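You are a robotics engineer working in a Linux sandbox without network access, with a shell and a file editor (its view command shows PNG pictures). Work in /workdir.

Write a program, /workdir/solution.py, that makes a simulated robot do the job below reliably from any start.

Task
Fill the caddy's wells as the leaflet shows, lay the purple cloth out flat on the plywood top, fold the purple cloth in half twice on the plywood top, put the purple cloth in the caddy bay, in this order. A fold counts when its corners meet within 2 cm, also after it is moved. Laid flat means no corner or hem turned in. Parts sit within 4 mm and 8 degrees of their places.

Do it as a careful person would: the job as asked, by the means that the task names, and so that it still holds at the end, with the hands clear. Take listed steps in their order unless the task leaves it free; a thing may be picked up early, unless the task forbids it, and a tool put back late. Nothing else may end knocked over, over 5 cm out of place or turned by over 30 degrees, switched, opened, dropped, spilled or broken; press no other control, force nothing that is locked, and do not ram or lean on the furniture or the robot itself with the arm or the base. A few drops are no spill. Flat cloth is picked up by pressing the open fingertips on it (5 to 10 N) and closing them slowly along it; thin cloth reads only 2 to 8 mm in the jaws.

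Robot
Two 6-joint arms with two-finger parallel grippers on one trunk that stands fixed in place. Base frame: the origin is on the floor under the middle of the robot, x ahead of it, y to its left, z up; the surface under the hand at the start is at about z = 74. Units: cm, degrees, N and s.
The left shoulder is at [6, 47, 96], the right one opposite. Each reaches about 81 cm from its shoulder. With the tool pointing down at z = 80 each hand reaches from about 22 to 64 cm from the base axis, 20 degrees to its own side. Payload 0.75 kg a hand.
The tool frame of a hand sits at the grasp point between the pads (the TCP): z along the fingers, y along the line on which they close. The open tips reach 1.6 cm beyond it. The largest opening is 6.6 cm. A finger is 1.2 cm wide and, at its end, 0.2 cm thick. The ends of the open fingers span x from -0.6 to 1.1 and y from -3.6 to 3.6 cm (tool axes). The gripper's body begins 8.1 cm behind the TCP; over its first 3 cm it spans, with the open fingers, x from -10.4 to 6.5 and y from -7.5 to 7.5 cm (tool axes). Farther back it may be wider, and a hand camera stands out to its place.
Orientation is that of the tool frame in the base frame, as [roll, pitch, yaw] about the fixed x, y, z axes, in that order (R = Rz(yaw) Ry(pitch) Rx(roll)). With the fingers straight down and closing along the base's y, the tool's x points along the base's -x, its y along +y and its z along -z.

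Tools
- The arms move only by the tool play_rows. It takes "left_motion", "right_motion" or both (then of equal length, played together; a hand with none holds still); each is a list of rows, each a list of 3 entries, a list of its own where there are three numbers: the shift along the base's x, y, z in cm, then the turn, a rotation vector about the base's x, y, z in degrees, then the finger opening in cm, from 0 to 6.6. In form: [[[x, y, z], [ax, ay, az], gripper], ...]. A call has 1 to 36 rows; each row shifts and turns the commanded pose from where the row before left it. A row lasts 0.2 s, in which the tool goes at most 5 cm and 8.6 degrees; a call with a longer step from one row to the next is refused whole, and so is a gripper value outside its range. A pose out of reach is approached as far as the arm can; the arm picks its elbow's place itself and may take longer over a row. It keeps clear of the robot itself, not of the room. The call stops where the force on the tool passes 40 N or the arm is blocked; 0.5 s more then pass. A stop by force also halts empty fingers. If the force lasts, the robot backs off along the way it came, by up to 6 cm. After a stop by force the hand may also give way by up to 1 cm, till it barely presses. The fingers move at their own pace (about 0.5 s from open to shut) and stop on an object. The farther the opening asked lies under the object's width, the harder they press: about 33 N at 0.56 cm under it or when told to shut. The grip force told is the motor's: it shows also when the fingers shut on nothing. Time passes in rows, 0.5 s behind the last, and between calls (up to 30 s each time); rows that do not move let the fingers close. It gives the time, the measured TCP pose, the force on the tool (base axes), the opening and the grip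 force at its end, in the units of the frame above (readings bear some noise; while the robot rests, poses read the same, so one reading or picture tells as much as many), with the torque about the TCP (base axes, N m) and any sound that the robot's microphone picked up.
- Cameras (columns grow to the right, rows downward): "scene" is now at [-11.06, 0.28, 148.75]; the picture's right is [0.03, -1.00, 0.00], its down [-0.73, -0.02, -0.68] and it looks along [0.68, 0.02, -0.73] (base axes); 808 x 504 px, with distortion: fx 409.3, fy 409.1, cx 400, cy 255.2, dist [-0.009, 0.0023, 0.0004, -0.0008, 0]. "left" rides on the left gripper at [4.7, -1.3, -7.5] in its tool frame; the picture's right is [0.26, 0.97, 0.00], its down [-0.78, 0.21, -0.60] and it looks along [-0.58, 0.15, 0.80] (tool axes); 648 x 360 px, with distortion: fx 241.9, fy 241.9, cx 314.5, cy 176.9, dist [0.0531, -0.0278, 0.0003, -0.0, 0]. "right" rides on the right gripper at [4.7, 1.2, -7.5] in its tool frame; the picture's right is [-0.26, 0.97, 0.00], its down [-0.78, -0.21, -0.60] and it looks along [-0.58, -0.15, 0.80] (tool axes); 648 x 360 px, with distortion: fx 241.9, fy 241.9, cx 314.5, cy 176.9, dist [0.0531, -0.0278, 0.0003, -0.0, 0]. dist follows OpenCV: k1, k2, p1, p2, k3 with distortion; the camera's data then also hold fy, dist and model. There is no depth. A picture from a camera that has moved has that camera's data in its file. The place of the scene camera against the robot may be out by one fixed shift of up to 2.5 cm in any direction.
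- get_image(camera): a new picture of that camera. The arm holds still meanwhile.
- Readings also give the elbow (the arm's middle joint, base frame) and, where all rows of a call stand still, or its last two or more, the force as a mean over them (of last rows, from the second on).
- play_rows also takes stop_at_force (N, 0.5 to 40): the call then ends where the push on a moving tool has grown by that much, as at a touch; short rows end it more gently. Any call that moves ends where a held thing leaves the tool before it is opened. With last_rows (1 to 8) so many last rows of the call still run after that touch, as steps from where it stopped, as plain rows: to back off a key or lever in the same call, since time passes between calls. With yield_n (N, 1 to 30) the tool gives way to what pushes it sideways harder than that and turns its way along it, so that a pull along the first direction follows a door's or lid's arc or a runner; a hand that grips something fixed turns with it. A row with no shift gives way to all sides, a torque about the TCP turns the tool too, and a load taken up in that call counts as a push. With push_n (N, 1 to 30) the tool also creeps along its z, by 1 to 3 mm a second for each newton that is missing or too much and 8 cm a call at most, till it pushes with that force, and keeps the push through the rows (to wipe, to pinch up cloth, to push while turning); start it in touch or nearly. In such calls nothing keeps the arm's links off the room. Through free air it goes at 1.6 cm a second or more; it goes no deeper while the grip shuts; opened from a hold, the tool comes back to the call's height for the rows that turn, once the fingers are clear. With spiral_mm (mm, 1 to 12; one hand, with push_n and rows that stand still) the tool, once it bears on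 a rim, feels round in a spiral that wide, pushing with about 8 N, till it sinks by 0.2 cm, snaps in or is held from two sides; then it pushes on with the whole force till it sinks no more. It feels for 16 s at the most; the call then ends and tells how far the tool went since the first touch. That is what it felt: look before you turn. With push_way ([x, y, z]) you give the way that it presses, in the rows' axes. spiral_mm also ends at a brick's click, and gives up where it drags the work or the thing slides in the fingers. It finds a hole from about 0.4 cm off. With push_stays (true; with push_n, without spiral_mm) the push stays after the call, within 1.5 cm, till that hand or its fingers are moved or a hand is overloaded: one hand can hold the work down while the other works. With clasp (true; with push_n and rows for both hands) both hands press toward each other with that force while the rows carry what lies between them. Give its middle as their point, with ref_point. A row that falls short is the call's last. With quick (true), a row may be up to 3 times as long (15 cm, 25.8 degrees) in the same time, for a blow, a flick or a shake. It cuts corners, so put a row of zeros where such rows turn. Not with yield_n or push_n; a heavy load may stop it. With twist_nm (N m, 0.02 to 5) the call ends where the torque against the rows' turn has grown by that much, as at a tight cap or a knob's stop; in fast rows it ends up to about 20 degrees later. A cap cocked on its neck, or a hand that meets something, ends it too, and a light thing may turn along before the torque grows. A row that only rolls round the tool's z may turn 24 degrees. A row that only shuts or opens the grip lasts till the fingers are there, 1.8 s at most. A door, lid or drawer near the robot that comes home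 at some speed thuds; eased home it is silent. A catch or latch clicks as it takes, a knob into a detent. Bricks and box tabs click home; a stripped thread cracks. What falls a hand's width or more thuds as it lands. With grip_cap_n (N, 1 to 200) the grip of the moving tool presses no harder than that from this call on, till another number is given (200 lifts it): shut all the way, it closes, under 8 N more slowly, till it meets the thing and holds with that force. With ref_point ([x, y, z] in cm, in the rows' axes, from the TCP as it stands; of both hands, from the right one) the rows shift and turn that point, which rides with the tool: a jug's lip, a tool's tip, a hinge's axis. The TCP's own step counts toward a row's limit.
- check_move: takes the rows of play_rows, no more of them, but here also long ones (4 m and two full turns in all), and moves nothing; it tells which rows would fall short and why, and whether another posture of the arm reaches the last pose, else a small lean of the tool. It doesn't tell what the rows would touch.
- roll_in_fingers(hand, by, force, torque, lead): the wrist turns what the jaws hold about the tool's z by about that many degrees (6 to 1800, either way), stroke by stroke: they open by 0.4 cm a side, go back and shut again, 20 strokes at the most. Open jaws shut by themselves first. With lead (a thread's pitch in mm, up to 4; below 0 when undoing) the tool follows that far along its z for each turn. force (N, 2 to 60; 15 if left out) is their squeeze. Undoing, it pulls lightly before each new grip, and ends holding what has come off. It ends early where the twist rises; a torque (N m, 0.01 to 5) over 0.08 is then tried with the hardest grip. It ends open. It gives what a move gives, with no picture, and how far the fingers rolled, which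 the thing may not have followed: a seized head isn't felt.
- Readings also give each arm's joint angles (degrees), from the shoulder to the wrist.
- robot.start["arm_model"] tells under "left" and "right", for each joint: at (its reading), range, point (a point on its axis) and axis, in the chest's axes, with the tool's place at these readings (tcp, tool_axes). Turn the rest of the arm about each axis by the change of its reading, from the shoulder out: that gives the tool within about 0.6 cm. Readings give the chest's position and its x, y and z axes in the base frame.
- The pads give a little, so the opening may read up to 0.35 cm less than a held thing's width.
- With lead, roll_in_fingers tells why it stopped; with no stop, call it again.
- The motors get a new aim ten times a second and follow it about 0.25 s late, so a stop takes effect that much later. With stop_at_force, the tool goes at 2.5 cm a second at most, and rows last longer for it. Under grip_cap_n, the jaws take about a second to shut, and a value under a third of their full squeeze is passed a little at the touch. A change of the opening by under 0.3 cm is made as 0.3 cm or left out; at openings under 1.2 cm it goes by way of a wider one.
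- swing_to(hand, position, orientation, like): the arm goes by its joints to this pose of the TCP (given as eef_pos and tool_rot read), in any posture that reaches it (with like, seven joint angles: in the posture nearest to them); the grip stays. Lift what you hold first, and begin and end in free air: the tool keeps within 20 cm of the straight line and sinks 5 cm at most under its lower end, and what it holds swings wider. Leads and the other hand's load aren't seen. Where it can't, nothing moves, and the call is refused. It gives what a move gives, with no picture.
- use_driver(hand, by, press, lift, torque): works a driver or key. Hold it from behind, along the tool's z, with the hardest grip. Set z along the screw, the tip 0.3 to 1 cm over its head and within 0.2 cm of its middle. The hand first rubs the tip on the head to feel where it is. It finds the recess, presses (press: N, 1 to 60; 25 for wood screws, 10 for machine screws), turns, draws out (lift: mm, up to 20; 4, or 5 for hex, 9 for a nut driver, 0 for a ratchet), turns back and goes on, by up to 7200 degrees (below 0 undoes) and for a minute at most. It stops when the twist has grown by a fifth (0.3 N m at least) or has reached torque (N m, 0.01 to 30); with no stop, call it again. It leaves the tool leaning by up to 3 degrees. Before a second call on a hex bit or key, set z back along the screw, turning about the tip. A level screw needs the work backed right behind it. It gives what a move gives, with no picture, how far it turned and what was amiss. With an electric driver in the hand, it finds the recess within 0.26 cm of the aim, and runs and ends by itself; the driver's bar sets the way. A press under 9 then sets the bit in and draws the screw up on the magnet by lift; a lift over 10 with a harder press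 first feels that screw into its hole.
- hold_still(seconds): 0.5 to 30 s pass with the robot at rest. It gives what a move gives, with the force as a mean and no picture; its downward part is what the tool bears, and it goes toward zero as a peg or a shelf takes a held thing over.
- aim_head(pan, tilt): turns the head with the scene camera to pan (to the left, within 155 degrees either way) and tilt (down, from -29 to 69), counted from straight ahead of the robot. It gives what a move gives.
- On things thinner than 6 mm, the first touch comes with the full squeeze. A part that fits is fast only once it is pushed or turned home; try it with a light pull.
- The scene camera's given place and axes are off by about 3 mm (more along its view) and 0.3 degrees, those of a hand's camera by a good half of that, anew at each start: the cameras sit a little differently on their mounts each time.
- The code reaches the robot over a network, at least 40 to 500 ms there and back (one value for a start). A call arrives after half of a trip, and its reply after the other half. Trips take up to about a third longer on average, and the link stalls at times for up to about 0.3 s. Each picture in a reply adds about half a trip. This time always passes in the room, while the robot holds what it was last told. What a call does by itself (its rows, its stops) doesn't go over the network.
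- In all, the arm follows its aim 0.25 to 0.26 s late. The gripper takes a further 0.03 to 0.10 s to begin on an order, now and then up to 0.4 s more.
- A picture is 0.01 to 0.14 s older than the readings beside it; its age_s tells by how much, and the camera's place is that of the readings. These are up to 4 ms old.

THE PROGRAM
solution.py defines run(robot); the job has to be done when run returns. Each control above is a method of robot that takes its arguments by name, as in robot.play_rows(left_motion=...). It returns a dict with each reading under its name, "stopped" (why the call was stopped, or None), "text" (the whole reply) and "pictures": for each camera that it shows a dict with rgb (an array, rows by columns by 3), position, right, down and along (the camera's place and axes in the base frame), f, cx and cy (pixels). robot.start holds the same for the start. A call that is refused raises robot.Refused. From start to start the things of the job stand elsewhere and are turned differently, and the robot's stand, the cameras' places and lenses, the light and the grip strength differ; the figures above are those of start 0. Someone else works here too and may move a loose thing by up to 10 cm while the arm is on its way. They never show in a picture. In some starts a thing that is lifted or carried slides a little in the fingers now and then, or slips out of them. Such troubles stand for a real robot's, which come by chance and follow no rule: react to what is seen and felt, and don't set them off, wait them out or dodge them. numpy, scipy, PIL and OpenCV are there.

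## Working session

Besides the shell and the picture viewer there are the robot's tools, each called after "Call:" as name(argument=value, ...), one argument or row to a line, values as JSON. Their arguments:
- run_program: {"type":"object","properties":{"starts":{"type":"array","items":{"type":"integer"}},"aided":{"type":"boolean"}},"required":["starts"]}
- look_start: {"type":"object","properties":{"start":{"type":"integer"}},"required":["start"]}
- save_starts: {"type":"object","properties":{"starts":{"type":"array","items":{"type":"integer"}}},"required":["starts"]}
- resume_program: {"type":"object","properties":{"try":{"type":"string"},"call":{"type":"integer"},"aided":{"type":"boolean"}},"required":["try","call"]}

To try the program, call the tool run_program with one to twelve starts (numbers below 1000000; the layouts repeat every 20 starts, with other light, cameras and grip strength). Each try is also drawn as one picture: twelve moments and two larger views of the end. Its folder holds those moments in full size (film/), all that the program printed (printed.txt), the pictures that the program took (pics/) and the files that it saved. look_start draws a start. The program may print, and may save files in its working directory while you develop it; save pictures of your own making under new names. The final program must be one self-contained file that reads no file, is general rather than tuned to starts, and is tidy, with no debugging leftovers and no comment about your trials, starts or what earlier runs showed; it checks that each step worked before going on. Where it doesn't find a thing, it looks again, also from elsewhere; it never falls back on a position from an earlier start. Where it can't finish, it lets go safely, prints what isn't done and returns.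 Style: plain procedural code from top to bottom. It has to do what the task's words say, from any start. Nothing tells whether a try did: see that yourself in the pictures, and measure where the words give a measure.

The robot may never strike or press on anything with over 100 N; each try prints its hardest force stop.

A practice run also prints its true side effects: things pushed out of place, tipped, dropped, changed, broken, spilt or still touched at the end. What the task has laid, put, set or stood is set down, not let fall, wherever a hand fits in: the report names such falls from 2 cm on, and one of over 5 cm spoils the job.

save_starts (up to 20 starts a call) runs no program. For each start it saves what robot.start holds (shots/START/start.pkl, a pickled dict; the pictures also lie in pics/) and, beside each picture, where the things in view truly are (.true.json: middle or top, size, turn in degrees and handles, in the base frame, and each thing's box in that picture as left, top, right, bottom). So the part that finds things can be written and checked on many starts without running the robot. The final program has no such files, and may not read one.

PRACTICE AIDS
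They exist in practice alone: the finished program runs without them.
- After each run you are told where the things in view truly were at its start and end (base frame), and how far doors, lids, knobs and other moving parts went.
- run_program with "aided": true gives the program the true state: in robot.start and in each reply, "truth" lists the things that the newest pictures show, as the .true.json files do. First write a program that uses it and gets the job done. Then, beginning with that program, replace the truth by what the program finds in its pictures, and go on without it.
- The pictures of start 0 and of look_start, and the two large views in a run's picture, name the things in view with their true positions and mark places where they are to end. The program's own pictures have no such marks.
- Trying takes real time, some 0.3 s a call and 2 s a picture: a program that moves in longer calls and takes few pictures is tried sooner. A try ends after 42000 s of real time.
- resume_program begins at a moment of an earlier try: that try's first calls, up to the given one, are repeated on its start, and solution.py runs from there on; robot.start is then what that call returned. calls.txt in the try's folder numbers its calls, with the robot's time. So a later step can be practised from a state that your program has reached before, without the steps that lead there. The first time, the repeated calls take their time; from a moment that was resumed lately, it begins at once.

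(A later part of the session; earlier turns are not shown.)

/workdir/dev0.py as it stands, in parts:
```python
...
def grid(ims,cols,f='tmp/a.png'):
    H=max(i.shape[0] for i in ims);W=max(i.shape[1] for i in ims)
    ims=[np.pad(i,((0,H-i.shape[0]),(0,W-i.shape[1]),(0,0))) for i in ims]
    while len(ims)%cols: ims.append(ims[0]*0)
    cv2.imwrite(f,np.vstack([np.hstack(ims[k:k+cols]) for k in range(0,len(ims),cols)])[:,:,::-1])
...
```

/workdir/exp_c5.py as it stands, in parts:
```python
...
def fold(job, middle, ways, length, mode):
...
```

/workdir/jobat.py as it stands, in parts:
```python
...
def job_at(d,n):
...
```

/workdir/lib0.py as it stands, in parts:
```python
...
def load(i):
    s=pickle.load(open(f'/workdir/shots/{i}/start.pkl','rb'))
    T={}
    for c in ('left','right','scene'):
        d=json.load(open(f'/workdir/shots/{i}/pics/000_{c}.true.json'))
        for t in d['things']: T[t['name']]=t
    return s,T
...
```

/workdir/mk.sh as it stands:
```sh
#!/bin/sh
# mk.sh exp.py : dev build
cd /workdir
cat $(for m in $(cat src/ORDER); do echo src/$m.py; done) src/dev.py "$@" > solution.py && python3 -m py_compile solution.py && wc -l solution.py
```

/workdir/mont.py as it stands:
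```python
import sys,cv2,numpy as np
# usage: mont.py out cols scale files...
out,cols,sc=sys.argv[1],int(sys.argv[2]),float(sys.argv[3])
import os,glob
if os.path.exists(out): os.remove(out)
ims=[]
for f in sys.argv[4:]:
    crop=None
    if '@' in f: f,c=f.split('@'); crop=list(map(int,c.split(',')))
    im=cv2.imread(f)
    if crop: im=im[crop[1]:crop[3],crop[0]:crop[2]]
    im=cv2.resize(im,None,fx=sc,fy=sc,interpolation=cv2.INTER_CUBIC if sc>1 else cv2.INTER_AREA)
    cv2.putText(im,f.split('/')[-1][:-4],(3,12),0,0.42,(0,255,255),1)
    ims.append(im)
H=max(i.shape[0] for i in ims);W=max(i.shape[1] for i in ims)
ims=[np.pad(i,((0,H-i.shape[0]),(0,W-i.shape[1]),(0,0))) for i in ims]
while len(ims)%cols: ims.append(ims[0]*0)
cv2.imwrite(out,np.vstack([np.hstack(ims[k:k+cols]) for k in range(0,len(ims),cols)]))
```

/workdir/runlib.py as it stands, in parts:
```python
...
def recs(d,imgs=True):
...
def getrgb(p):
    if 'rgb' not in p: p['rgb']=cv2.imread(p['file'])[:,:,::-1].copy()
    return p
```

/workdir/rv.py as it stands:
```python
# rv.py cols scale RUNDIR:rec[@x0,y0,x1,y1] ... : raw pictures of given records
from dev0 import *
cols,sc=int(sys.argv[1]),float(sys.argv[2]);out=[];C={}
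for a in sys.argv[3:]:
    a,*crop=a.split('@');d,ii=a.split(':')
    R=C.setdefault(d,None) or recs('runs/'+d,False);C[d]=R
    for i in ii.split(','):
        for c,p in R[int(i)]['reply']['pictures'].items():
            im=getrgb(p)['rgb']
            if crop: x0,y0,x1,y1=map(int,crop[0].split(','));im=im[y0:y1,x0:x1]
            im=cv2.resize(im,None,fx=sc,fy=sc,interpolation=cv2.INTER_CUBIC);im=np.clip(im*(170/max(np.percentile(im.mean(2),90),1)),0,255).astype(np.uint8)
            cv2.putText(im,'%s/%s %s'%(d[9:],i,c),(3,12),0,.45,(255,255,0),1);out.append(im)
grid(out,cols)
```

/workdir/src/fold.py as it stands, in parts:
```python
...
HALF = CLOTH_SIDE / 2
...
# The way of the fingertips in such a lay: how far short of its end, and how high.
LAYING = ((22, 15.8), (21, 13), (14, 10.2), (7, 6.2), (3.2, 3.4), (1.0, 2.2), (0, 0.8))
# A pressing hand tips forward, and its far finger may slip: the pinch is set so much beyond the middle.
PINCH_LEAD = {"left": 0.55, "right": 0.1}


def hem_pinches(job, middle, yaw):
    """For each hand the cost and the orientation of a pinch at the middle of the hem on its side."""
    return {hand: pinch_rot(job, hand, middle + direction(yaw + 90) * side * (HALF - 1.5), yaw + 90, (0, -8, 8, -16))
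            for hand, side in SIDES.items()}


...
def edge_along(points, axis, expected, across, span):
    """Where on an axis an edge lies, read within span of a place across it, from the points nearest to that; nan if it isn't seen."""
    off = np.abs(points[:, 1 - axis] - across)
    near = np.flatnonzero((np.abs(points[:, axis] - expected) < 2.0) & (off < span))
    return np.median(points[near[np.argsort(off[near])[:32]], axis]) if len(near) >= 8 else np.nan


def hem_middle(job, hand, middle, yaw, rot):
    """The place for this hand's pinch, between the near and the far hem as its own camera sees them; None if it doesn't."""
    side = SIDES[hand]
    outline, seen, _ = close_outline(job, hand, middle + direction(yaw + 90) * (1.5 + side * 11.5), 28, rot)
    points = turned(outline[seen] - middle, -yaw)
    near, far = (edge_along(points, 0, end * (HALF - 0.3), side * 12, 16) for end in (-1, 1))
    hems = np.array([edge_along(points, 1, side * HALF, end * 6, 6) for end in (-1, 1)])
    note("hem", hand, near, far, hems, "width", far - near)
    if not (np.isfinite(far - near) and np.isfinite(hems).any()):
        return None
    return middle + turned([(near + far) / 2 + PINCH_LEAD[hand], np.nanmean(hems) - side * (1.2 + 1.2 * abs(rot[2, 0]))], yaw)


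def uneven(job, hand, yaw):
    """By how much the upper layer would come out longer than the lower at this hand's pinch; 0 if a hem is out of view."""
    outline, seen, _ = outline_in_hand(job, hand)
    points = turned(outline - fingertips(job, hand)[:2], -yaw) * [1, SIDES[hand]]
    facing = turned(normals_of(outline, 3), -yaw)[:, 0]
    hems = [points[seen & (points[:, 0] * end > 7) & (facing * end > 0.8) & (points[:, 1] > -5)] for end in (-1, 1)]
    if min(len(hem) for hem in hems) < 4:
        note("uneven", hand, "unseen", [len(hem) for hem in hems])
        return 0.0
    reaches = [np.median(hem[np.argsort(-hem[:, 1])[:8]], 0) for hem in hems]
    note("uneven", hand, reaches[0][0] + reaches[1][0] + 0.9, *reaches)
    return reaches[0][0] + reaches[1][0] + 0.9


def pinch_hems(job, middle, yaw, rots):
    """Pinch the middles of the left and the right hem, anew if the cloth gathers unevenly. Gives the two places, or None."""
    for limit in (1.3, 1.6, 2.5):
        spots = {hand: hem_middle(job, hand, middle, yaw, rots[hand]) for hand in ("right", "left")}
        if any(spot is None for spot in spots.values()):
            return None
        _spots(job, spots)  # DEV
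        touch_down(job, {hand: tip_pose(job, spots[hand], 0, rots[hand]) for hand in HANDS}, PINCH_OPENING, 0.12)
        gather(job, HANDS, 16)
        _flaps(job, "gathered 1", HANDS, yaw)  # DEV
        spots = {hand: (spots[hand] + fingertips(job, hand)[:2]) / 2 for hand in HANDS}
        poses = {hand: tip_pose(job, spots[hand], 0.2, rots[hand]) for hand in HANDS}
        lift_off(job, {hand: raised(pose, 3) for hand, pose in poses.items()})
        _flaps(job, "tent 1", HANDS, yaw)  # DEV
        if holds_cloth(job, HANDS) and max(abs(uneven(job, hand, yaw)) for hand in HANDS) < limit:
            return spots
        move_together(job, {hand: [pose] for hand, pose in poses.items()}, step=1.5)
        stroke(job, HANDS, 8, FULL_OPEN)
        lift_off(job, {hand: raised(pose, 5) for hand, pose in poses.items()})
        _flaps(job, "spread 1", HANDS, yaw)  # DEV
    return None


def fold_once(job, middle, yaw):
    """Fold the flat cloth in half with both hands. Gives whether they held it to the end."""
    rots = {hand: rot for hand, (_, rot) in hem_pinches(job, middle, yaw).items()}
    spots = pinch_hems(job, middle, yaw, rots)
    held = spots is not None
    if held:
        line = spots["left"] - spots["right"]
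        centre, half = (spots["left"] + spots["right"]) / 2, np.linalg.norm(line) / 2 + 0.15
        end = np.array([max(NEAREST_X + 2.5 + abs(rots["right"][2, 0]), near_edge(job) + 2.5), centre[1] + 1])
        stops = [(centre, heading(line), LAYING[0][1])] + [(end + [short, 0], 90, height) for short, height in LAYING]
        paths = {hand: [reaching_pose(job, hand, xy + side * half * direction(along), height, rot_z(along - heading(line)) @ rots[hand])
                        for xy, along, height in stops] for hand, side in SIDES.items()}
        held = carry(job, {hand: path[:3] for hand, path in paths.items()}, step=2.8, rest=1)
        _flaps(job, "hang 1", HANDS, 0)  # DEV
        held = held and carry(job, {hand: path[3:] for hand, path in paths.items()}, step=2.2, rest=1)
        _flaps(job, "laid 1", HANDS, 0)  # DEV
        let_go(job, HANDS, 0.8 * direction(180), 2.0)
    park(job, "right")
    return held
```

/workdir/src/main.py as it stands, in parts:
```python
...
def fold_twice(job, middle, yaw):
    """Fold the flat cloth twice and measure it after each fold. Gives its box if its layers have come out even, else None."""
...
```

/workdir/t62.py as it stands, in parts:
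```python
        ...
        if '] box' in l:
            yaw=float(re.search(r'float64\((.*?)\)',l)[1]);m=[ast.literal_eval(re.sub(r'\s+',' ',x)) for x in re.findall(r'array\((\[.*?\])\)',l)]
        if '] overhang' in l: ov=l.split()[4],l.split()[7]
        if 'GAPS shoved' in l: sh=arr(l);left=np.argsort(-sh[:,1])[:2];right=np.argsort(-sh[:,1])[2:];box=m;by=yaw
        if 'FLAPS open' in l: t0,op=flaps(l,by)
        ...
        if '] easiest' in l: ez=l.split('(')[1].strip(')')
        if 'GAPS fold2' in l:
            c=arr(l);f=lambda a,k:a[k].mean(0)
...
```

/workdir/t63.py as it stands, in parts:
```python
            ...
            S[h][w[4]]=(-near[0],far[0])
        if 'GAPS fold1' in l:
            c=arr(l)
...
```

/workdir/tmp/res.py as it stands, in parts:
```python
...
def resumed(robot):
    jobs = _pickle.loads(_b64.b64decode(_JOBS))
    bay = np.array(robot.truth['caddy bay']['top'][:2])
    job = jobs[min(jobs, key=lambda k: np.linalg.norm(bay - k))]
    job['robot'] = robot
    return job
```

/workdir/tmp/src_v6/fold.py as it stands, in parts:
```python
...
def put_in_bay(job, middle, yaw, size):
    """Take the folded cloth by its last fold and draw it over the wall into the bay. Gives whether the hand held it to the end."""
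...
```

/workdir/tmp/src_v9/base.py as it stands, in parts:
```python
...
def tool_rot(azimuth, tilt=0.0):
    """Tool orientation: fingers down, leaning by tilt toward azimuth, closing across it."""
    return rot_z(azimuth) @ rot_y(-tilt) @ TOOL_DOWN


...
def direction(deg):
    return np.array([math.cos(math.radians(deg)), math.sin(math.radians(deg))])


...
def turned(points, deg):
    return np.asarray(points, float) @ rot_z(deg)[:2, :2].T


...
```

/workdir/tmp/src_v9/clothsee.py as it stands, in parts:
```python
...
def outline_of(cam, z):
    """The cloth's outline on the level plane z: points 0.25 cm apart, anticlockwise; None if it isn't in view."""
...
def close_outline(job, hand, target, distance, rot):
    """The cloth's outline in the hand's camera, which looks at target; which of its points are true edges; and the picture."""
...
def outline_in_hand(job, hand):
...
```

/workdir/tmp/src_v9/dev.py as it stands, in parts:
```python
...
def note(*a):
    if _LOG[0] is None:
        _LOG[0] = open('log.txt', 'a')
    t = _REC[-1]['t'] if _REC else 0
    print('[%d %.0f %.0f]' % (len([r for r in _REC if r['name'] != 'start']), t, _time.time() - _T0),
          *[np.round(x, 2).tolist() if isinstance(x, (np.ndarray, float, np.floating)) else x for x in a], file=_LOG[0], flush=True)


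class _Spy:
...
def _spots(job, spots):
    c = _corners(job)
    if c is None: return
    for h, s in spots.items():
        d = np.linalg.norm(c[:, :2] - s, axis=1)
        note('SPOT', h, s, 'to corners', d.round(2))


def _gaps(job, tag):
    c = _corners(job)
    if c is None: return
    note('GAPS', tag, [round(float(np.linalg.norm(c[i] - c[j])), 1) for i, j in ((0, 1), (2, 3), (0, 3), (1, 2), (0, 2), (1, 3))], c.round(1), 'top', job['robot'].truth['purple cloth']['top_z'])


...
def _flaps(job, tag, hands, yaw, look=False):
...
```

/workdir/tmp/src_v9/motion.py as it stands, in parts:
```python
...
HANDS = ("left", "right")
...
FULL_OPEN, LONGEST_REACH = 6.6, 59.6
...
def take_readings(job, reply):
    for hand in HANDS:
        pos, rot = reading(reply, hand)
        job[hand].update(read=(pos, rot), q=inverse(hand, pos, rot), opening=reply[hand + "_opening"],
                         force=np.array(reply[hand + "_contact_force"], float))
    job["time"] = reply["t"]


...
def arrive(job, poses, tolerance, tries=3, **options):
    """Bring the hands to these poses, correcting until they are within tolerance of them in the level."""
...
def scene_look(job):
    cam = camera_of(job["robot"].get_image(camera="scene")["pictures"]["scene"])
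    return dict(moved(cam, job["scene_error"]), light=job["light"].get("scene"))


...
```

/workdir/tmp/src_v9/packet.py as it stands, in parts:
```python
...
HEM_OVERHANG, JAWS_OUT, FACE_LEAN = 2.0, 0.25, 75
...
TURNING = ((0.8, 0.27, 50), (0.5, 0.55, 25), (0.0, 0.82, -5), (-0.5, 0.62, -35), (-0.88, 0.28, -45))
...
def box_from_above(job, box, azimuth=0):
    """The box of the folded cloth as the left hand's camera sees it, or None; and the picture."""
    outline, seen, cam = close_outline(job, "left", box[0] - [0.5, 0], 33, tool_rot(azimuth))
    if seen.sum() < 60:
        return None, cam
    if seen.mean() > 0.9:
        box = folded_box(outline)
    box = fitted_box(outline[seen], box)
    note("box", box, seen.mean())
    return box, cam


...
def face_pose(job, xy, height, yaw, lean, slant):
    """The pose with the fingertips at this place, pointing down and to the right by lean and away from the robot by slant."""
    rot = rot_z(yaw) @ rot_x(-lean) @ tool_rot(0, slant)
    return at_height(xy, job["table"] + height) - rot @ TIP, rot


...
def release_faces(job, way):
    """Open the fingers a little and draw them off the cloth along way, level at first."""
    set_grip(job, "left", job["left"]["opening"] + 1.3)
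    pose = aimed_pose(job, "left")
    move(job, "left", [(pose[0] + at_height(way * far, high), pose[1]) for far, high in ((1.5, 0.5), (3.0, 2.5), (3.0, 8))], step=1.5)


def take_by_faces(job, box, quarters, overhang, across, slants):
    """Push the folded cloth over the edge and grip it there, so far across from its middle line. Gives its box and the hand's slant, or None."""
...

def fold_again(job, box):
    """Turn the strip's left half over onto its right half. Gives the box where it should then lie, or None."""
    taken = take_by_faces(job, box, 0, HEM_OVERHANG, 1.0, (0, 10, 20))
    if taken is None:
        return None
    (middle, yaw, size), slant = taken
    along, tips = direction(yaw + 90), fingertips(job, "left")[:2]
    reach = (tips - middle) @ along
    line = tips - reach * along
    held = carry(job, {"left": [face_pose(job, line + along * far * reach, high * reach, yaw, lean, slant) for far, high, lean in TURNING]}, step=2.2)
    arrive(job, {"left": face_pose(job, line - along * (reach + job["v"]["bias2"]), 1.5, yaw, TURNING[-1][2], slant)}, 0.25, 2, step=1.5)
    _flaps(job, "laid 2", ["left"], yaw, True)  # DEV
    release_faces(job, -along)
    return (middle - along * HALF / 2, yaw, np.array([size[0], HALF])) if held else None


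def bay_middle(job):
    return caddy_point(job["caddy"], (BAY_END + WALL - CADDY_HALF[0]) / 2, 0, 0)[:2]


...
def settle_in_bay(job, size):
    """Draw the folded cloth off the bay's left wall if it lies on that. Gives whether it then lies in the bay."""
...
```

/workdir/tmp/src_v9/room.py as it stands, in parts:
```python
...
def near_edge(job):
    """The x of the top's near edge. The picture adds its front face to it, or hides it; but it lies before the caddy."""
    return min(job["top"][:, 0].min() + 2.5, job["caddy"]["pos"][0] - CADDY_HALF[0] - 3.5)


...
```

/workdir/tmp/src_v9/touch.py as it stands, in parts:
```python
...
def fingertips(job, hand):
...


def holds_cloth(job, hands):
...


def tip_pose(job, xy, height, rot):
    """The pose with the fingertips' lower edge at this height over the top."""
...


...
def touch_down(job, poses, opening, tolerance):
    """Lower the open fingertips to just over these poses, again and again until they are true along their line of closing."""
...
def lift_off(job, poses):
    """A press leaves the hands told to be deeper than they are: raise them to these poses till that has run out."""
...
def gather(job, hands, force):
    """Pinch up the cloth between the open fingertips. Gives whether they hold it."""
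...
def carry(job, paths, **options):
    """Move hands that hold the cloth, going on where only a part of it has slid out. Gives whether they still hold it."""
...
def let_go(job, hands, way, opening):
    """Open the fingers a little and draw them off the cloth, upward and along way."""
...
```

```bash
cd /workdir && cat jobat.py; cat runlib.py | head -60; cat t58.py | head -60; grep -n "FLAT" runs/031_start*/log.txt | cut -c1-150
```

```text
# jobat.py run:recindex ... -> tmp/res.py with the job as it was after that record; prints the call number to resume from
import sys,os,pickle,base64,numpy as np,traceback
from runlib import *
class Stop(BaseException): pass
def job_at(d,n):
    R=recs('/workdir/runs/'+d,False);G={}
    exec(compile(open('/workdir/runs/%s/solution.py'%d).read(),'s.py','exec'),G)
    def give(r):
        for p in r['reply']['pictures'].values():
            if 'file' in p: getrgb(p)
        return r['reply']
    class Rb:
        class Refused(Exception): pass
        k=0
        def __getattr__(s,name):
            def call(**a):
                s.k+=1
                if s.k>n: raise Stop()
                assert R[s.k]['name']==name,(s.k,name,R[s.k]['name'])
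                return give(R[s.k])
            return call
    rb=Rb();rb.start=give(R[0]);here=os.getcwd();os.chdir('/tmp')
    if os.path.exists('log.txt'): os.remove('log.txt')
    found={}
    def tracer(frame,event,arg):
        if event=='return' and frame.f_code.co_name in('new_job','resumed'): found['job']=arg
    sys.setprofile(tracer)
    try: G['run'](rb)
    except Stop: pass
    finally: sys.setprofile(None);os.chdir(here)
    job=found['job'];truth=job.pop('robot').truth
    calls=len(open('/workdir/runs/%s/calls.txt'%d).read().strip().split('\n'))
    return job,truth,calls-(len(R)-1)+n
if __name__=='__main__':
    out={}
    for a in sys.argv[1:]:
        d,n=a.split(':');job,truth,call=job_at(d,int(n))
        out[tuple(truth['caddy bay']['top'][:2])]=job;print(d,'resume at call',call,truth['purple cloth'])
    open('tmp/res.py','w').write('''
import base64 as _b64
_JOBS = %r


def resumed(robot):
    jobs = _pickle.loads(_b64.b64decode(_JOBS))
    bay = np.array(robot.truth['caddy bay']['top'][:2])
    job = jobs[min(jobs, key=lambda k: np.linalg.norm(bay - k))]
    job['robot'] = robot
    return job
'''%base64.b64encode(pickle.dumps(out)).decode())
import pickle,glob,cv2,numpy as np,os
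def recs(d,imgs=True):
    out=[]
    with open(d+'/rec.pkl','rb') as f:
        while True:
            try: out.append(pickle.load(f))
            except Exception: break
    for cam in ('scene','left','right'):
        files=sorted(glob.glob(f'{d}/pics/*_{cam}.png'),key=lambda s:int(os.path.basename(s).split('_')[0]))
        rs=[r for r in out if cam in r['reply']['pictures']]
        if len(files)>len(rs): files=files[-len(rs):] if rs else []
        for r,f in zip(rs,files):
            r['reply']['pictures'][cam]['file']=f
            if imgs: r['reply']['pictures'][cam]['rgb']=cv2.imread(f)[:,:,::-1].copy()
    return out
def getrgb(p):
    if 'rgb' not in p: p['rgb']=cv2.imread(p['file'])[:,:,::-1].copy()
    return p
from dev0 import *
import re,glob
rows=[]
for d in sorted(glob.glob('runs/030_start*'))+sorted(glob.glob('runs/026_start*')):
    R=recs(d,False)
    last=None
    for i,r in enumerate(R[:-4]):
        a=r['args']
        if a.get('push_n')==6 and 'left_motion' in a and all(x[2]==0 for x in a['left_motion']) and np.abs([x[0] for x in a['left_motion']]).sum()>4:
            t0,t1=cloth_of(R[i-1]) or last,[cloth_of(x) for x in R[i+2:i+6] if cloth_of(x)]
            if not t0 or not t1: continue
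            c0,c1=np.array(t0['own_corners']),np.array(t1[-1]['own_corners'])
            p=reading(R[i-1]['reply'],'left')[0];dd=np.linalg.norm(c0[:,:2]-p[:2],axis=1);k=np.argmin(dd)
            if t0['lies_open']>0.85: rows.append((round(dd[k],1),round(c0[k,2]-74.1,1),round(c1[k,2]-74.1,1),d[5:],i))
        last=cloth_of(r) or last
for r in sorted(rows):
    if r[0]<7: print(r)
print(len(rows))
runs/031_start41/log.txt:42:[68 150 737] FLAT (array([48.15634181, 18.71558763]), np.float64(-3.0))
runs/031_start41/log.txt:110:[135 298 1432] FLAT (array([47.72548071, 19.72903992]), np.float64(3.0))
runs/031_start41/log.txt:150:[175 390 1815] FLAT (array([47.40257572, 19.68913631]), np.float64(3.0))
runs/031_start41/log.txt:209:[232 510 2486] FLAT (array([45.97610776, 19.09835264]), np.float64(1.0))
runs/031_start41/log.txt:253:[279 618 3077] FLAT (array([47.34675307, 18.85974656]), np.float64(0.0))
runs/031_start42/log.txt:185:[271 642 3025] FLAT None
runs/031_start43/log.txt:173:[280 646 3599] FLAT None
runs/031_start45/log.txt:141:[226 519 2607] FLAT (array([34.30809614, 27.33204779]), np.float64(1.0))
runs/031_start45/log.txt:196:[293 643 3515] FLAT None
runs/031_start47/log.txt:52:[83 186 993] FLAT (array([32.89156195, 24.35553605]), np.float64(3.0))
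runs/031_start47/log.txt:128:[169 358 1794] FLAT (array([33.64170082, 23.94604622]), np.float64(-2.0))
runs/031_start47/log.txt:222:[308 665 4463] FLAT None
runs/031_start49/log.txt:50:[78 171 783] FLAT (array([39.36722147, 24.46789838]), np.float64(1.0))
runs/031_start49/log.txt:100:[131 299 1463] FLAT (array([40.48252593, 23.73797637]), np.float64(0.0))
runs/031_start49/log.txt:180:[227 527 2493] FLAT (array([39.65679674, 23.33389073]), np.float64(0.0))
runs/031_start51/log.txt:89:[138 309 1449] FLAT (array([40.50807997, 24.01960004]), np.float64(2.0))
runs/031_start51/log.txt:191:[289 650 4061] FLAT None
runs/031_start53/log.txt:71:[109 261 1207] FLAT (array([41.41022569, 13.3884243 ]), np.float64(5.0))
runs/031_start54/log.txt:171:[281 649 3242] FLAT None
runs/031_start56/log.txt:82:[136 342 2044] FLAT (array([38.35943206, 24.28222147]), np.float64(3.0))
runs/031_start58/log.txt:55:[89 197 1040] FLAT (array([39.91175355, 17.94139601]), np.float64(1.0))
runs/031_start59/log.txt:83:[131 300 1475] FLAT (array([40.20615851, 24.82476716]), np.float64(2.0))
runs/031_start59/log.txt:160:[230 523 2548] FLAT (array([39.91966328, 23.80283417]), np.float64(-5.0))
runs/031_start59/log.txt:235:[313 678 3637] FLAT None
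```

```bash
cd /workdir && ls tmp/*.pkl | head -30; cat > jobs.py <<'E'
# cached calibrated jobs of runs; look(d, rec) -> job with a fake robot that returns that record
from dev0 import *
import os,re,ast,jobat
def job_of(d):
    f='/workdir/tmp/job_%s.pkl'%d
    if not os.path.exists(f):
        L=open('/workdir/runs/%s/log.txt'%d).read().split('\n')
        n=[int(l[1:].split()[0]) for l in L if '] SEE' in l][0]
        job,truth,call=jobat.job_at(d,n-1);pickle.dump(job,open(f,'wb'))
    return pickle.load(open(f,'rb'))
class Fake:
    def __init__(s,r): s.r=r
    def get_image(s,camera):
        getrgb(s.r['reply']['pictures'][camera]);return s.r['reply']
def at(job,R,i):
    for k in range(i,0,-1):
        if 'left_eef_pos' in R[k]['reply']: take_readings(job,R[k]['reply']);break
    job['robot']=Fake(R[i]);return job
def arr(l): return np.array(ast.literal_eval(re.search(r'\[\[.*\]\]',l).group(0)))
def logof(d): return open('/workdir/runs/%s/log.txt'%d).read().split('\n')
def recno(l): return int(l[1:].split()[0])
E
cat > t64.py <<'E'
from jobs import *
out=[]
for d in '030_start0 030_start10 030_start12 030_start15 030_start17 030_start6 030_start8 031_start45 031_start47 031_start49 031_start51 031_start53 031_start56 031_start58 031_start59'.split():
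    L=logof(d);job=job_of(d);R=recs('runs/'+d,False);on=False
    for l in L:
        if 'GAPS fold1' in l: on=True
        if 'GAPS fold2' in l: on=False
        if '] box' in l: yaw=float(re.search(r'float64\((.*?)\)',l)[1]);m=[np.array(ast.literal_eval(re.sub(r'\s+',' ',x))) for x in re.findall(r'array\((\[.*?\])\)',l)]
        if on and 'GAPS shoved' in l:
            sh=arr(l);left=np.argsort(-sh[:,1])[:2];right=np.argsort(-sh[:,1])[2:]
            e=sh[left].mean(0)-sh[right].mean(0);ty=np.degrees(np.arctan2(-e[0],e[1]))
            o,seen,cam=outline_in_hand(at(job,R,recno(l)),'left')
            p=turned(o[seen]-m[0],-yaw);far=p[(abs(p[:,0]-m[1][0]/2)<1.2)&(abs(p[:,1])<14)]
            s=np.polyfit(far[:,1],far[:,0],1)
            print(d,recno(l),'true %.1f box %.1f far %.1f'%(ty,yaw,yaw-np.degrees(s[0])),'span',far[:,1].min().round(1),far[:,1].max().round(1),len(far),'z',(sh[:,2]-74.1).round(1))
            im=cv2.resize(cam['rgb'],None,fx=.75,fy=.75);out.append(im)
grid(out,4)
E
time python3 t64.py
```

```text
tmp/arm.pkl
tmp/cal_008_start0_left.pkl
tmp/cal_008_start10_left.pkl
tmp/cal_008_start11_left.pkl
tmp/cal_008_start1_left.pkl
tmp/cal_008_start2_left.pkl
tmp/cal_008_start3_left.pkl
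tmp/cal_008_start4_left.pkl
tmp/cal_008_start5_left.pkl
tmp/cal_008_start6_left.pkl
tmp/cal_008_start7_left.pkl
tmp/cal_008_start8_left.pkl
tmp/cal_008_start9_left.pkl
tmp/cal_010_start11_left.pkl
tmp/cal_010_start1_left.pkl
tmp/cal_010_start4_left.pkl
tmp/capt_023_start0.pkl
tmp/capt_023_start11.pkl
tmp/capt_023_start18.pkl
tmp/capt_023_start2.pkl
tmp/capt_023_start21.pkl
tmp/capt_023_start28.pkl
tmp/capt_023_start37.pkl
tmp/capt_023_start39.pkl
tmp/capt_023_start4.pkl
tmp/capt_023_start5.pkl
tmp/capt_023_start7.pkl
tmp/capt_023_start9.pkl
tmp/capt_r22.pkl
tmp/good.pkl
030_start0 84 true -1.0 box -2.2 far -2.4 span -7.5 11.8 80 z [ 0.  -0.3  0.   0. ]
030_start0 91 true 0.0 box -1.6 far -1.7 span -7.8 11.5 80 z [-0.6 -1.4  0.   0. ]
030_start10 151 true -1.6 box -0.9 far -1.9 span -7.7 11.6 80 z [-0.1  0.   0.2 -0.1]
030_start12 116 true 0.6 box -2.1 far -3.0 span -7.9 11.9 82 z [0.  0.  0.  0.8]
030_start15 106 true 1.6 box 0.0 far 0.2 span -8.7 11.2 83 z [ 0.   0.1  0.  -0.4]
030_start15 113 true 2.1 box 0.4 far 0.7 span -8.6 11.1 82 z [-0.4  0.1  0.  -0.9]
030_start17 110 true -3.1 box -2.2 far -1.9 span -7.6 11.2 78 z [-0.9  0.   0.3 -0.1]
030_start6 101 true -0.6 box -1.9 far -1.6 span -7.8 11.2 79 z [-0.1  0.7  0.  -0.3]
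030_start8 107 true -2.5 box 0.8 far 4.6 span -8.4 10.1 77 z [0.  0.2 0.2 0. ]
031_start45 256 true 1.6 box -0.1 far 4.0 span -8.0 10.5 77 z [ 0.2 -0.6 -0.8  0.1]
031_start45 262 true 0.6 box -0.9 far 3.1 span -8.1 10.2 76 z [ 0.2 -0.8 -1.   0.1]
031_start47 197 true -1.4 box -1.2 far -1.2 span -8.9 11.4 84 z [ 0.1 -0.2  0.2  0.3]
031_start47 204 true -1.3 box -1.1 far -1.1 span -9.1 11.2 84 z [-0.4 -1.   0.2  0.3]
031_start49 254 true -2.7 box -0.9 far -1.9 span -8.2 11.5 82 z [ 0.8 -0.2  0.   0. ]
031_start51 167 true -4.2 box -3.2 far -3.3 span -8.0 11.3 80 z [0.2 0.2 0.  0. ]
031_start51 174 true -2.9 box -1.8 far -2.0 span -8.4 11.2 81 z [-0.2 -0.2  0.   0. ]
031_start53 137 true 0.8 box -1.2 far -0.3 span -8.4 11.6 83 z [ 0.5 -0.2 -0.5  0. ]
031_start56 164 true -1.8 box -0.7 far -2.4 span -7.8 12.2 83 z [0.  0.  0.5 0.5]
031_start58 132 true -1.9 box -0.3 far -0.9 span -8.3 11.5 82 z [-0.1 -0.1  0.1  0.1]
031_start59 276 true 4.0 box 1.1 far 2.0 span -8.4 9.7 75 z [ 0.6 -0.2  0.   0.1]
031_start59 282 true 2.1 box -0.9 far 0.2 span -8.6 9.7 76 z [ 0.6 -0.7  0.   0.1]
real	0m44.020s
user	0m42.393s
sys	0m1.806s
```

```bash
cd /workdir
python3 - <<'E'
import re
p='/workdir/src/fold.py';s=open(p).read()
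a=s.index('def uneven(');b=s.index('def fold_once')
s=s[:a]+'''def pinch_hems(job, middle, yaw, rots):
    """Pinch the middles of the left and the right hem. Gives the two places, or None."""
    spots = {hand: hem_middle(job, hand, middle, yaw, rots[hand]) for hand in ("right", "left")}
    if any(spot is None for spot in spots.values()):
        return None
    _spots(job, spots)  # DEV
    touch_down(job, {hand: tip_pose(job, spots[hand], 0, rots[hand]) for hand in HANDS}, job["v"]["open1"], 0.12)
    gather(job, HANDS, job["v"]["force1"])
    _flaps(job, "gathered 1", HANDS, yaw)  # DEV
    spots = {hand: (spots[hand] + fingertips(job, hand)[:2]) / 2 for hand in HANDS}
    lift_off(job, {hand: tip_pose(job, spots[hand], 3.2, rots[hand]) for hand in HANDS})
    _flaps(job, "tent 1", HANDS, yaw)  # DEV
    if holds_cloth(job, HANDS):
        return spots
    let_go(job, HANDS, np.zeros(2), FULL_OPEN)
    return None


'''+s[b:]
s=s.replace('LAYING = ((22, 15.8), (21, 13), (14, 10.2), (7, 6.2), (3.2, 3.4), (1.0, 2.2), (0, 0.8))','LAYING = ((23, 17.0), (22, 14.4), (15, 11.2), (7.5, 6.6), (3.2, 3.4), (1.0, 2.0), (0, 0.8))')
s=s.replace('''# A pressing hand tips forward, and its far finger may slip: the pinch is set so much beyond the middle.
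PINCH_LEAD = {"left": 0.55, "right": 0.1}
''','')
s=s.replace('PINCH_LEAD[hand]','job["v"]["lead"][hand]')
s=s.replace('NEAREST_X + 2.5 + abs(rots["right"][2, 0]), near_edge(job) + 2.5)','NEAREST_X + 1.5 + abs(rots["right"][2, 0]), near_edge(job) + 1.5)')
open(p,'w').write(s)
E
python3 jobat.py 031_start49:78 && cp tmp/res.py tmp/res49.py
cat > exp_p1.py <<'E'


V = dict(open1=4.4, force1=10, lead={'left': 0.2, 'right': 0.1}, bias2=0.35, comb=4, tidy=False, upto=0)


def run(robot):
    job = resumed(_Spy(robot))
    job['v'] = V
    note('V', V)
    middle, yaw = np.array([39.367, 24.468]), 1.0
    scene_look(job)
    _gaps(job, 'flat')
    if V['upto'] == 0:
        rots = {hand: rot for hand, (_, rot) in hem_pinches(job, middle, yaw).items()}
        pinch_hems(job, middle, yaw, rots)
        _flaps(job, 'seen 1', HANDS, yaw, True)
        return
    box = fold_twice(job, middle, yaw)
    if box is not None and V['upto'] > 1:
        put_in_bay(job, box)
        settle_in_bay(job, box[2])
E
./mk.sh tmp/res49.py exp_p1.py
```

```text
031_start49 resume at call 78 {'name': 'purple cloth', 'centre': [40.2, 24.7, 74.1], 'corners': [[54.6, 10.2, 74.4], [54.8, 39.8, 74.1], [25.5, 39.2, 74.1], [25.5, 10.0, 74.5]], 'top_z': 74.9, 'own_corners': [[54.8, 39.8, 74.1], [25.5, 39.2, 74.1], [25.5, 10.0, 74.5], [54.6, 10.2, 74.4]], 'lies_open': 1.0}
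2920 solution.py
```

Call:
resume_program(
  try="031_start49",
  call=78,
  aided=true,
)

```text
start 49: the program ran to its end; ended at 201 s after 15 calls; force stops 0; side effects: ck cloth is still touched; picture: runs/032_start49/film.png
truly, at the start (base frame, cm): wax tin middle [53.9, -26.1, 76.4], turned -19.0 degrees; pocket lube can middle [64.7, -21.3, 79.6], turned 82.0 degrees; tyre sealant bottle middle [43.3, -37.4, 78.6], turned -103.0 degrees; chrome polish bottle middle [33.3, -38.2, 78.9], turned 72.0 degrees; visor spray bottle middle [58.5, -33.6, 79.0], turned -166.0 degrees; touch-up paint bottle middle [44.7, -22.2, 77.4], turned 95.0 degrees; spare bulb case middle [33.8, -28.1, 76.9], turned -171.0 degrees; purple cloth middle [46.6, 23.2, 75.9], its own corners [[42.4, 23.7, 74.1], [46.7, 16.7, 74.1], [42.5, 20.7, 74.8], [56.2, 34.4, 75.0]], 21% lying open; plywood top top [61.0, 5.0, 74.0], turned -90.0 degrees; caddy bay top [39.6, -5.0, 74.4], turned -90.0 degrees; care kit caddy middle [46.0, -5.0, 75.5], turned -90.0 degrees
truly, at the end (base frame, cm): wax tin middle [53.9, -26.1, 76.4], turned -19.0 degrees; pocket lube can middle [64.7, -21.3, 79.6], turned 82.0 degrees; chrome polish bottle middle [33.3, -38.2, 78.9], turned 72.0 degrees; visor spray bottle middle [58.5, -33.6, 79.0], turned -166.0 degrees; touch-up paint bottle middle [44.7, -22.2, 77.4], turned 95.0 degrees; spare bulb case middle [33.8, -28.1, 76.9], turned -171.0 degrees; purple cloth middle [40.3, 24.8, 74.7], its own corners [[52.6, 40.1, 74.1], [27.5, 39.1, 74.1], [27.9, 9.7, 74.6], [52.6, 10.3, 74.4]], 86% lying open; plywood top top [61.0, 5.0, 74.0], turned -90.0 degrees; caddy bay top [39.6, -5.0, 74.4], turned -90.0 degrees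; care kit caddy middle [46.0, -5.0, 75.5], turned -90.0 degrees; leaflet middle [79.1, 4.6, 87.3], turned -94.0 degrees
```

```bash
cd /workdir; cut -c1-220 runs/032_start49/log.txt; python3 rv.py 3 1 032_start49:13,14,15
```

```text
[0 171 845] V {'open1': 4.4, 'force1': 10, 'lead': {'left': 0.2, 'right': 0.1}, 'bias2': 0.35, 'comb': 4, 'tidy': False, 'upto': 0}
[1 171 847] GAPS flat [29.3, 29.1, 29.6, 29.2, 41.8, 41.1] [[54.0, 39.4, 74.1], [24.7, 38.8, 74.1], [24.7, 9.6, 74.5], [53.8, 9.8, 74.4]] top 74.9
[3 177 865] hem right -15.18 14.58 [-15.12, -14.98] width 29.76
[5 182 882] hem left -14.8 14.99 [15.03, 14.94] width 29.8
[5 182 882] SPOT right [39.4, 11.32] to corners [31.69, 31.18, 14.77, 14.5]
[5 182 882] SPOT left [39.42, 38.26] to corners [14.65, 14.71, 32.18, 31.86]
[7 185 897] touch [[-0.06, 0.17, 0.68], [0.34, 0.13, 0.72]]
[8 187 911] touch [[0.01, -0.11, 0.55], [0.27, -0.04, 0.94]]
[9 189 924] touch [[-0.02, 0.02, 0.53], [0.08, 0.09, 0.93]]
[10 197 1037] gathered [([39.5, 38.26, 74.39], 0.69, [-0.9, -0.4, 13.5]), ([39.65, 12.32, 74.54], 0.22, [-6.7, -10.2, 13.5])]
[10 197 1037] FLAPS gathered 1 left tip [39.5, 38.3, 74.4] hold 0.69 A[13.0, 1.4, 0.0] B[-12.9, 1.0, 0.0] top 75.5
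[10 197 1037] FLAPS gathered 1 right tip [39.7, 12.3, 74.5] hold 0.22 C[-12.9, -2.6, 0.4] D[12.6, -2.3, 0.3] top 75.5
[11 199 1058] lifted [[-0.2, 0.1, -0.3], [0.4, -0.0, -2.0]]
[12 200 1076] lifted [[-0.1, -0.1, -0.0], [-0.0, -0.0, -0.1]]
[12 200 1076] FLAPS tent 1 left tip [39.4, 38.2, 77.2] hold 0.22 A[12.4, 1.4, 0.0] B[-12.8, 0.8, 0.0] top 78.4
[12 200 1076] FLAPS tent 1 right tip [39.5, 11.8, 77.4] hold 0.22 C[-12.4, -2.2, 0.5] D[12.3, -2.1, 0.3] top 78.4
[15 200 1086] FLAPS seen 1 left tip [39.4, 38.2, 77.2] hold 0.22 A[12.4, 1.3, 0.0] B[-12.7, 0.8, 0.0] top 78.5
[15 200 1086] FLAPS seen 1 right tip [39.6, 11.8, 77.4] hold 0.22 C[-12.6, -2.3, 0.5] D[12.1, -2.1, 0.3] top 78.5
```

View /workdir/tmp/a.png

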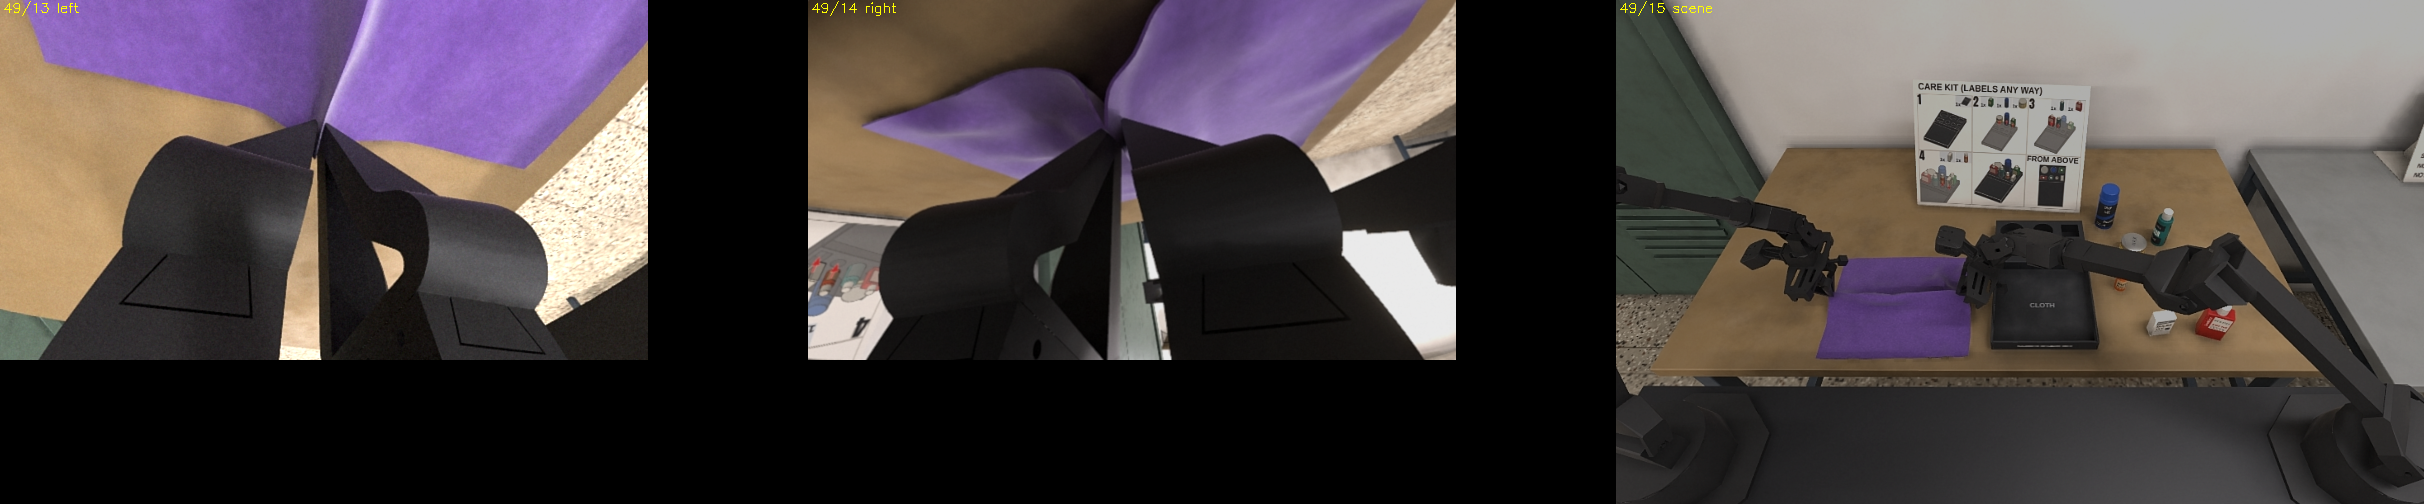

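```bash
cd /workdir && python3 - <<'E'
p='/workdir/src/packet.py';s=open(p).read()
s=s.replace('''    """The box of the folded cloth as the left hand's camera sees it, or None; and the picture."""
    outline, seen, cam = close_outline(job, "left", box[0] - [0.5, 0], 33, tool_rot(azimuth))
''','''    """The box of the folded cloth as the left hand's camera sees it, or None; and the picture. Of a strip it sees the open side."""
    outline, seen, cam = close_outline(job, "left", box[0] + [5.0 if box[2][1] > 22 else -0.5, 0], 33, tool_rot(azimuth))
''')
a=s.index('def fold_again');b=s.index('def bay_middle')
s=s[:a]+'''def resting_corner(job, middle, yaw):
    """Where the head sees the far corner of the strip's right end, in the strip's axes."""
    outline = outline_of(scene_look(job), job["table"] + 0.2)
    points = np.zeros((0, 2)) if outline is None else turned(outline - middle, -yaw)
    return np.array([edge_along(points, 0, HALF / 2, 4 - HALF, 3), edge_along(points, 1, -HALF, 3.5, 3)])


def fold_again(job, box):
    """Turn the strip's left half over onto its right half. Gives the box where it should then lie, or None."""
    taken = take_by_faces(job, box, 0, HEM_OVERHANG, 1.0, (0, 10, 20))
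    if taken is None:
        return None
    (middle, yaw, size), slant = taken
    along, tips = direction(yaw + 90), fingertips(job, "left")[:2]
    reach = (tips - middle) @ along
    line, corner = tips - reach * along, resting_corner(job, middle, yaw)
    arc = [face_pose(job, line + along * far * reach, high * reach, yaw, lean, slant) for far, high, lean in TURNING]
    held = True
    for k, pose in enumerate(arc):
        held = carry(job, {"left": [pose]}, step=2.2, rest=1)
        note("DRIFT", k, resting_corner(job, middle, yaw) - corner); _flaps(job, "arc %d" % k, ["left"], yaw)
        if k == 2: drift = turned(np.nan_to_num(resting_corner(job, middle, yaw) - corner), yaw)
    arrive(job, {"left": face_pose(job, line + drift - along * (reach + job["v"]["bias2"]), 1.5, yaw, TURNING[-1][2], slant)}, 0.25, 2, step=1.5)
    _flaps(job, "laid 2", ["left"], yaw, True)  # DEV
    release_faces(job, -along)
    return (middle + drift - along * HALF / 2, yaw, np.array([size[0], HALF])) if held else None


'''+s[b:]
open(p,'w').write(s)
E
sed -i "s/^V = .*/V = dict(open1=4.4, force1=10, lead={'left': 0.6, 'right': -0.4}, bias2=0.35, comb=4, tidy=False, upto=1)/" exp_p1.py
./mk.sh tmp/res49.py exp_p1.py
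```

```text
2932 solution.py
```

Call:
resume_program(
  try="031_start49",
  call=78,
  aided=true,
)

```text
start 49: the program ran to its end; ended at 223 s after 21 calls; force stops 0; side effects: none; picture: runs/033_start49/film.png
truly, at the start (base frame, cm): wax tin middle [53.9, -26.1, 76.4], turned -19.0 degrees; pocket lube can middle [64.7, -21.3, 79.6], turned 82.0 degrees; tyre sealant bottle middle [43.3, -37.4, 78.6], turned -103.0 degrees; chrome polish bottle middle [33.3, -38.2, 78.9], turned 72.0 degrees; visor spray bottle middle [58.5, -33.6, 79.0], turned -166.0 degrees; touch-up paint bottle middle [44.7, -22.2, 77.4], turned 95.0 degrees; spare bulb case middle [33.8, -28.1, 76.9], turned -171.0 degrees; purple cloth middle [46.6, 23.2, 75.9], its own corners [[42.4, 23.7, 74.1], [46.7, 16.7, 74.1], [42.5, 20.7, 74.8], [56.2, 34.4, 75.0]], 21% lying open; plywood top top [61.0, 5.0, 74.0], turned -90.0 degrees; caddy bay top [39.6, -5.0, 74.4], turned -90.0 degrees; care kit caddy middle [46.0, -5.0, 75.5], turned -90.0 degrees
truly, at the end (base frame, cm): wax tin middle [53.9, -26.1, 76.4], turned -19.0 degrees; pocket lube can middle [64.7, -21.3, 79.6], turned 82.0 degrees; tyre sealant bottle middle [43.3, -37.4, 78.6], turned -103.0 degrees; chrome polish bottle middle [33.3, -38.2, 78.9], turned 72.0 degrees; visor spray bottle middle [58.5, -33.6, 79.0], turned -166.0 degrees; touch-up paint bottle middle [44.7, -22.2, 77.4], turned 95.0 degrees; spare bulb case middle [33.8, -28.1, 76.9], turned -171.0 degrees; purple cloth middle [34.7, 25.4, 74.4], its own corners [[42.5, 40.9, 74.1], [40.6, 39.2, 74.1], [38.4, 9.6, 74.1], [42.7, 11.2, 74.4]], 53% lying open; plywood top top [61.0, 5.0, 74.0], turned -90.0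 degrees; caddy bay top [39.6, -5.0, 74.4], turned -90.0 degrees; care kit caddy middle [46.0, -5.0, 75.5], turned -90.0 degrees
```

```bash
cd /workdir; cut -c1-220 runs/033_start49/log.txt | grep -v "lifted\|carried"
```

```text
[0 171 1] V {'open1': 4.4, 'force1': 10, 'lead': {'left': 0.6, 'right': -0.4}, 'bias2': 0.35, 'comb': 4, 'tidy': False, 'upto': 1}
[1 171 3] GAPS flat [29.3, 29.1, 29.6, 29.2, 41.8, 41.1] [[54.0, 39.4, 74.1], [24.7, 38.8, 74.1], [24.7, 9.6, 74.5], [53.8, 9.8, 74.4]] top 74.9
[1 171 3] GAPS flat [29.3, 29.1, 29.6, 29.2, 41.8, 41.1] [[54.0, 39.4, 74.1], [24.7, 38.8, 74.1], [24.7, 9.6, 74.5], [53.8, 9.8, 74.4]] top 74.9
[3 177 26] hem right -15.18 14.61 [-15.11, -14.99] width 29.79
[5 182 40] hem left -14.79 14.97 [15.02, 14.95] width 29.77
[5 182 40] SPOT right [38.91, 11.31] to corners [31.92, 30.96, 14.29, 14.98]
[5 182 40] SPOT left [39.82, 38.26] to corners [14.25, 15.11, 32.36, 31.69]
[7 185 55] touch [[-0.05, 0.19, 0.52], [0.31, 0.13, 0.66]]
[8 187 72] touch [[0.07, -0.12, 0.46], [0.32, 0.16, 1.22]]
[9 189 89] touch [[-0.04, 0.01, 0.53], [-0.04, -0.03, 0.87]]
[10 197 213] gathered [([39.85, 38.26, 74.38], 0.7, [-4.6, 0.5, 13.2]), ([39.27, 12.1, 74.53], 0.26, [-4.2, -5.5, 12.9])]
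[10 197 213] FLAPS gathered 1 left tip [39.9, 38.3, 74.4] hold 0.7 A[12.8, 1.4, 0.0] B[-13.3, 0.7, 0.0] top 75.8
[10 197 213] FLAPS gathered 1 right tip [39.3, 12.1, 74.5] hold 0.26 C[-11.7, -2.8, 0.4] D[12.7, -2.2, 0.4] top 75.8
[12 200 246] FLAPS tent 1 left tip [39.8, 38.2, 77.2] hold 0.18 A[12.7, 1.0, 0.0] B[-12.6, 0.2, 0.0] top 78.5
[12 200 246] FLAPS tent 1 right tip [39.2, 11.6, 77.6] hold 0.26 C[-11.1, -2.8, 0.3] D[12.6, -2.2, 0.3] top 78.5
[13 204 280] FLAPS hang 1 left tip [51.3, 39.3, 89.1] hold 0.18 A[-1.7, 0.9, 1.1] B[-1.9, -0.1, 1.4] top 90.0
[13 204 280] FLAPS hang 1 right tip [50.9, 12.6, 88.7] hold 0.26 C[-1.6, -2.9, 2.8] D[4.3, 0.1, 2.1] top 90.0
[14 208 322] FLAPS laid 1 left tip [29.1, 39.4, 74.9] hold 0.18 A[12.7, 1.2, 0.0] B[10.8, -0.5, 0.0] top 76.6
[14 208 322] FLAPS laid 1 right tip [28.7, 12.6, 75.0] hold 0.26 C[9.0, -3.3, 0.0] D[13.2, -1.7, 0.5] top 76.6
[19 220 377] GAPS fold1 [2.5, 4.6, 29.7, 29.7, 31.6, 28.1] [[41.7, 40.5, 74.1], [39.8, 38.8, 74.1], [37.6, 9.2, 74.1], [41.9, 10.8, 74.4]] top 76.9
[21 223 389] STRIP
[21 223 389] measures [16.11, 30.93]
```

```bash
cd /workdir && python3 rv.py 2 1.4 033_start49:19,21; cp tmp/a.png tmp/b.png; ls runs/033_start49/film; python3 mont.py tmp/c.png 4 0.6 runs/033_start49/film/*0[6-9]* runs/033_start49/film/*1[0-2]* 2>&1 | tail -1
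```

```text
00_171s.png
01_171s.png
02_171s.png
03_171s.png
04_182s.png
05_182s.png
06_197s.png
07_197s.png
08_209s.png
09_220s.png
10_220s.png
11_223s.png
```

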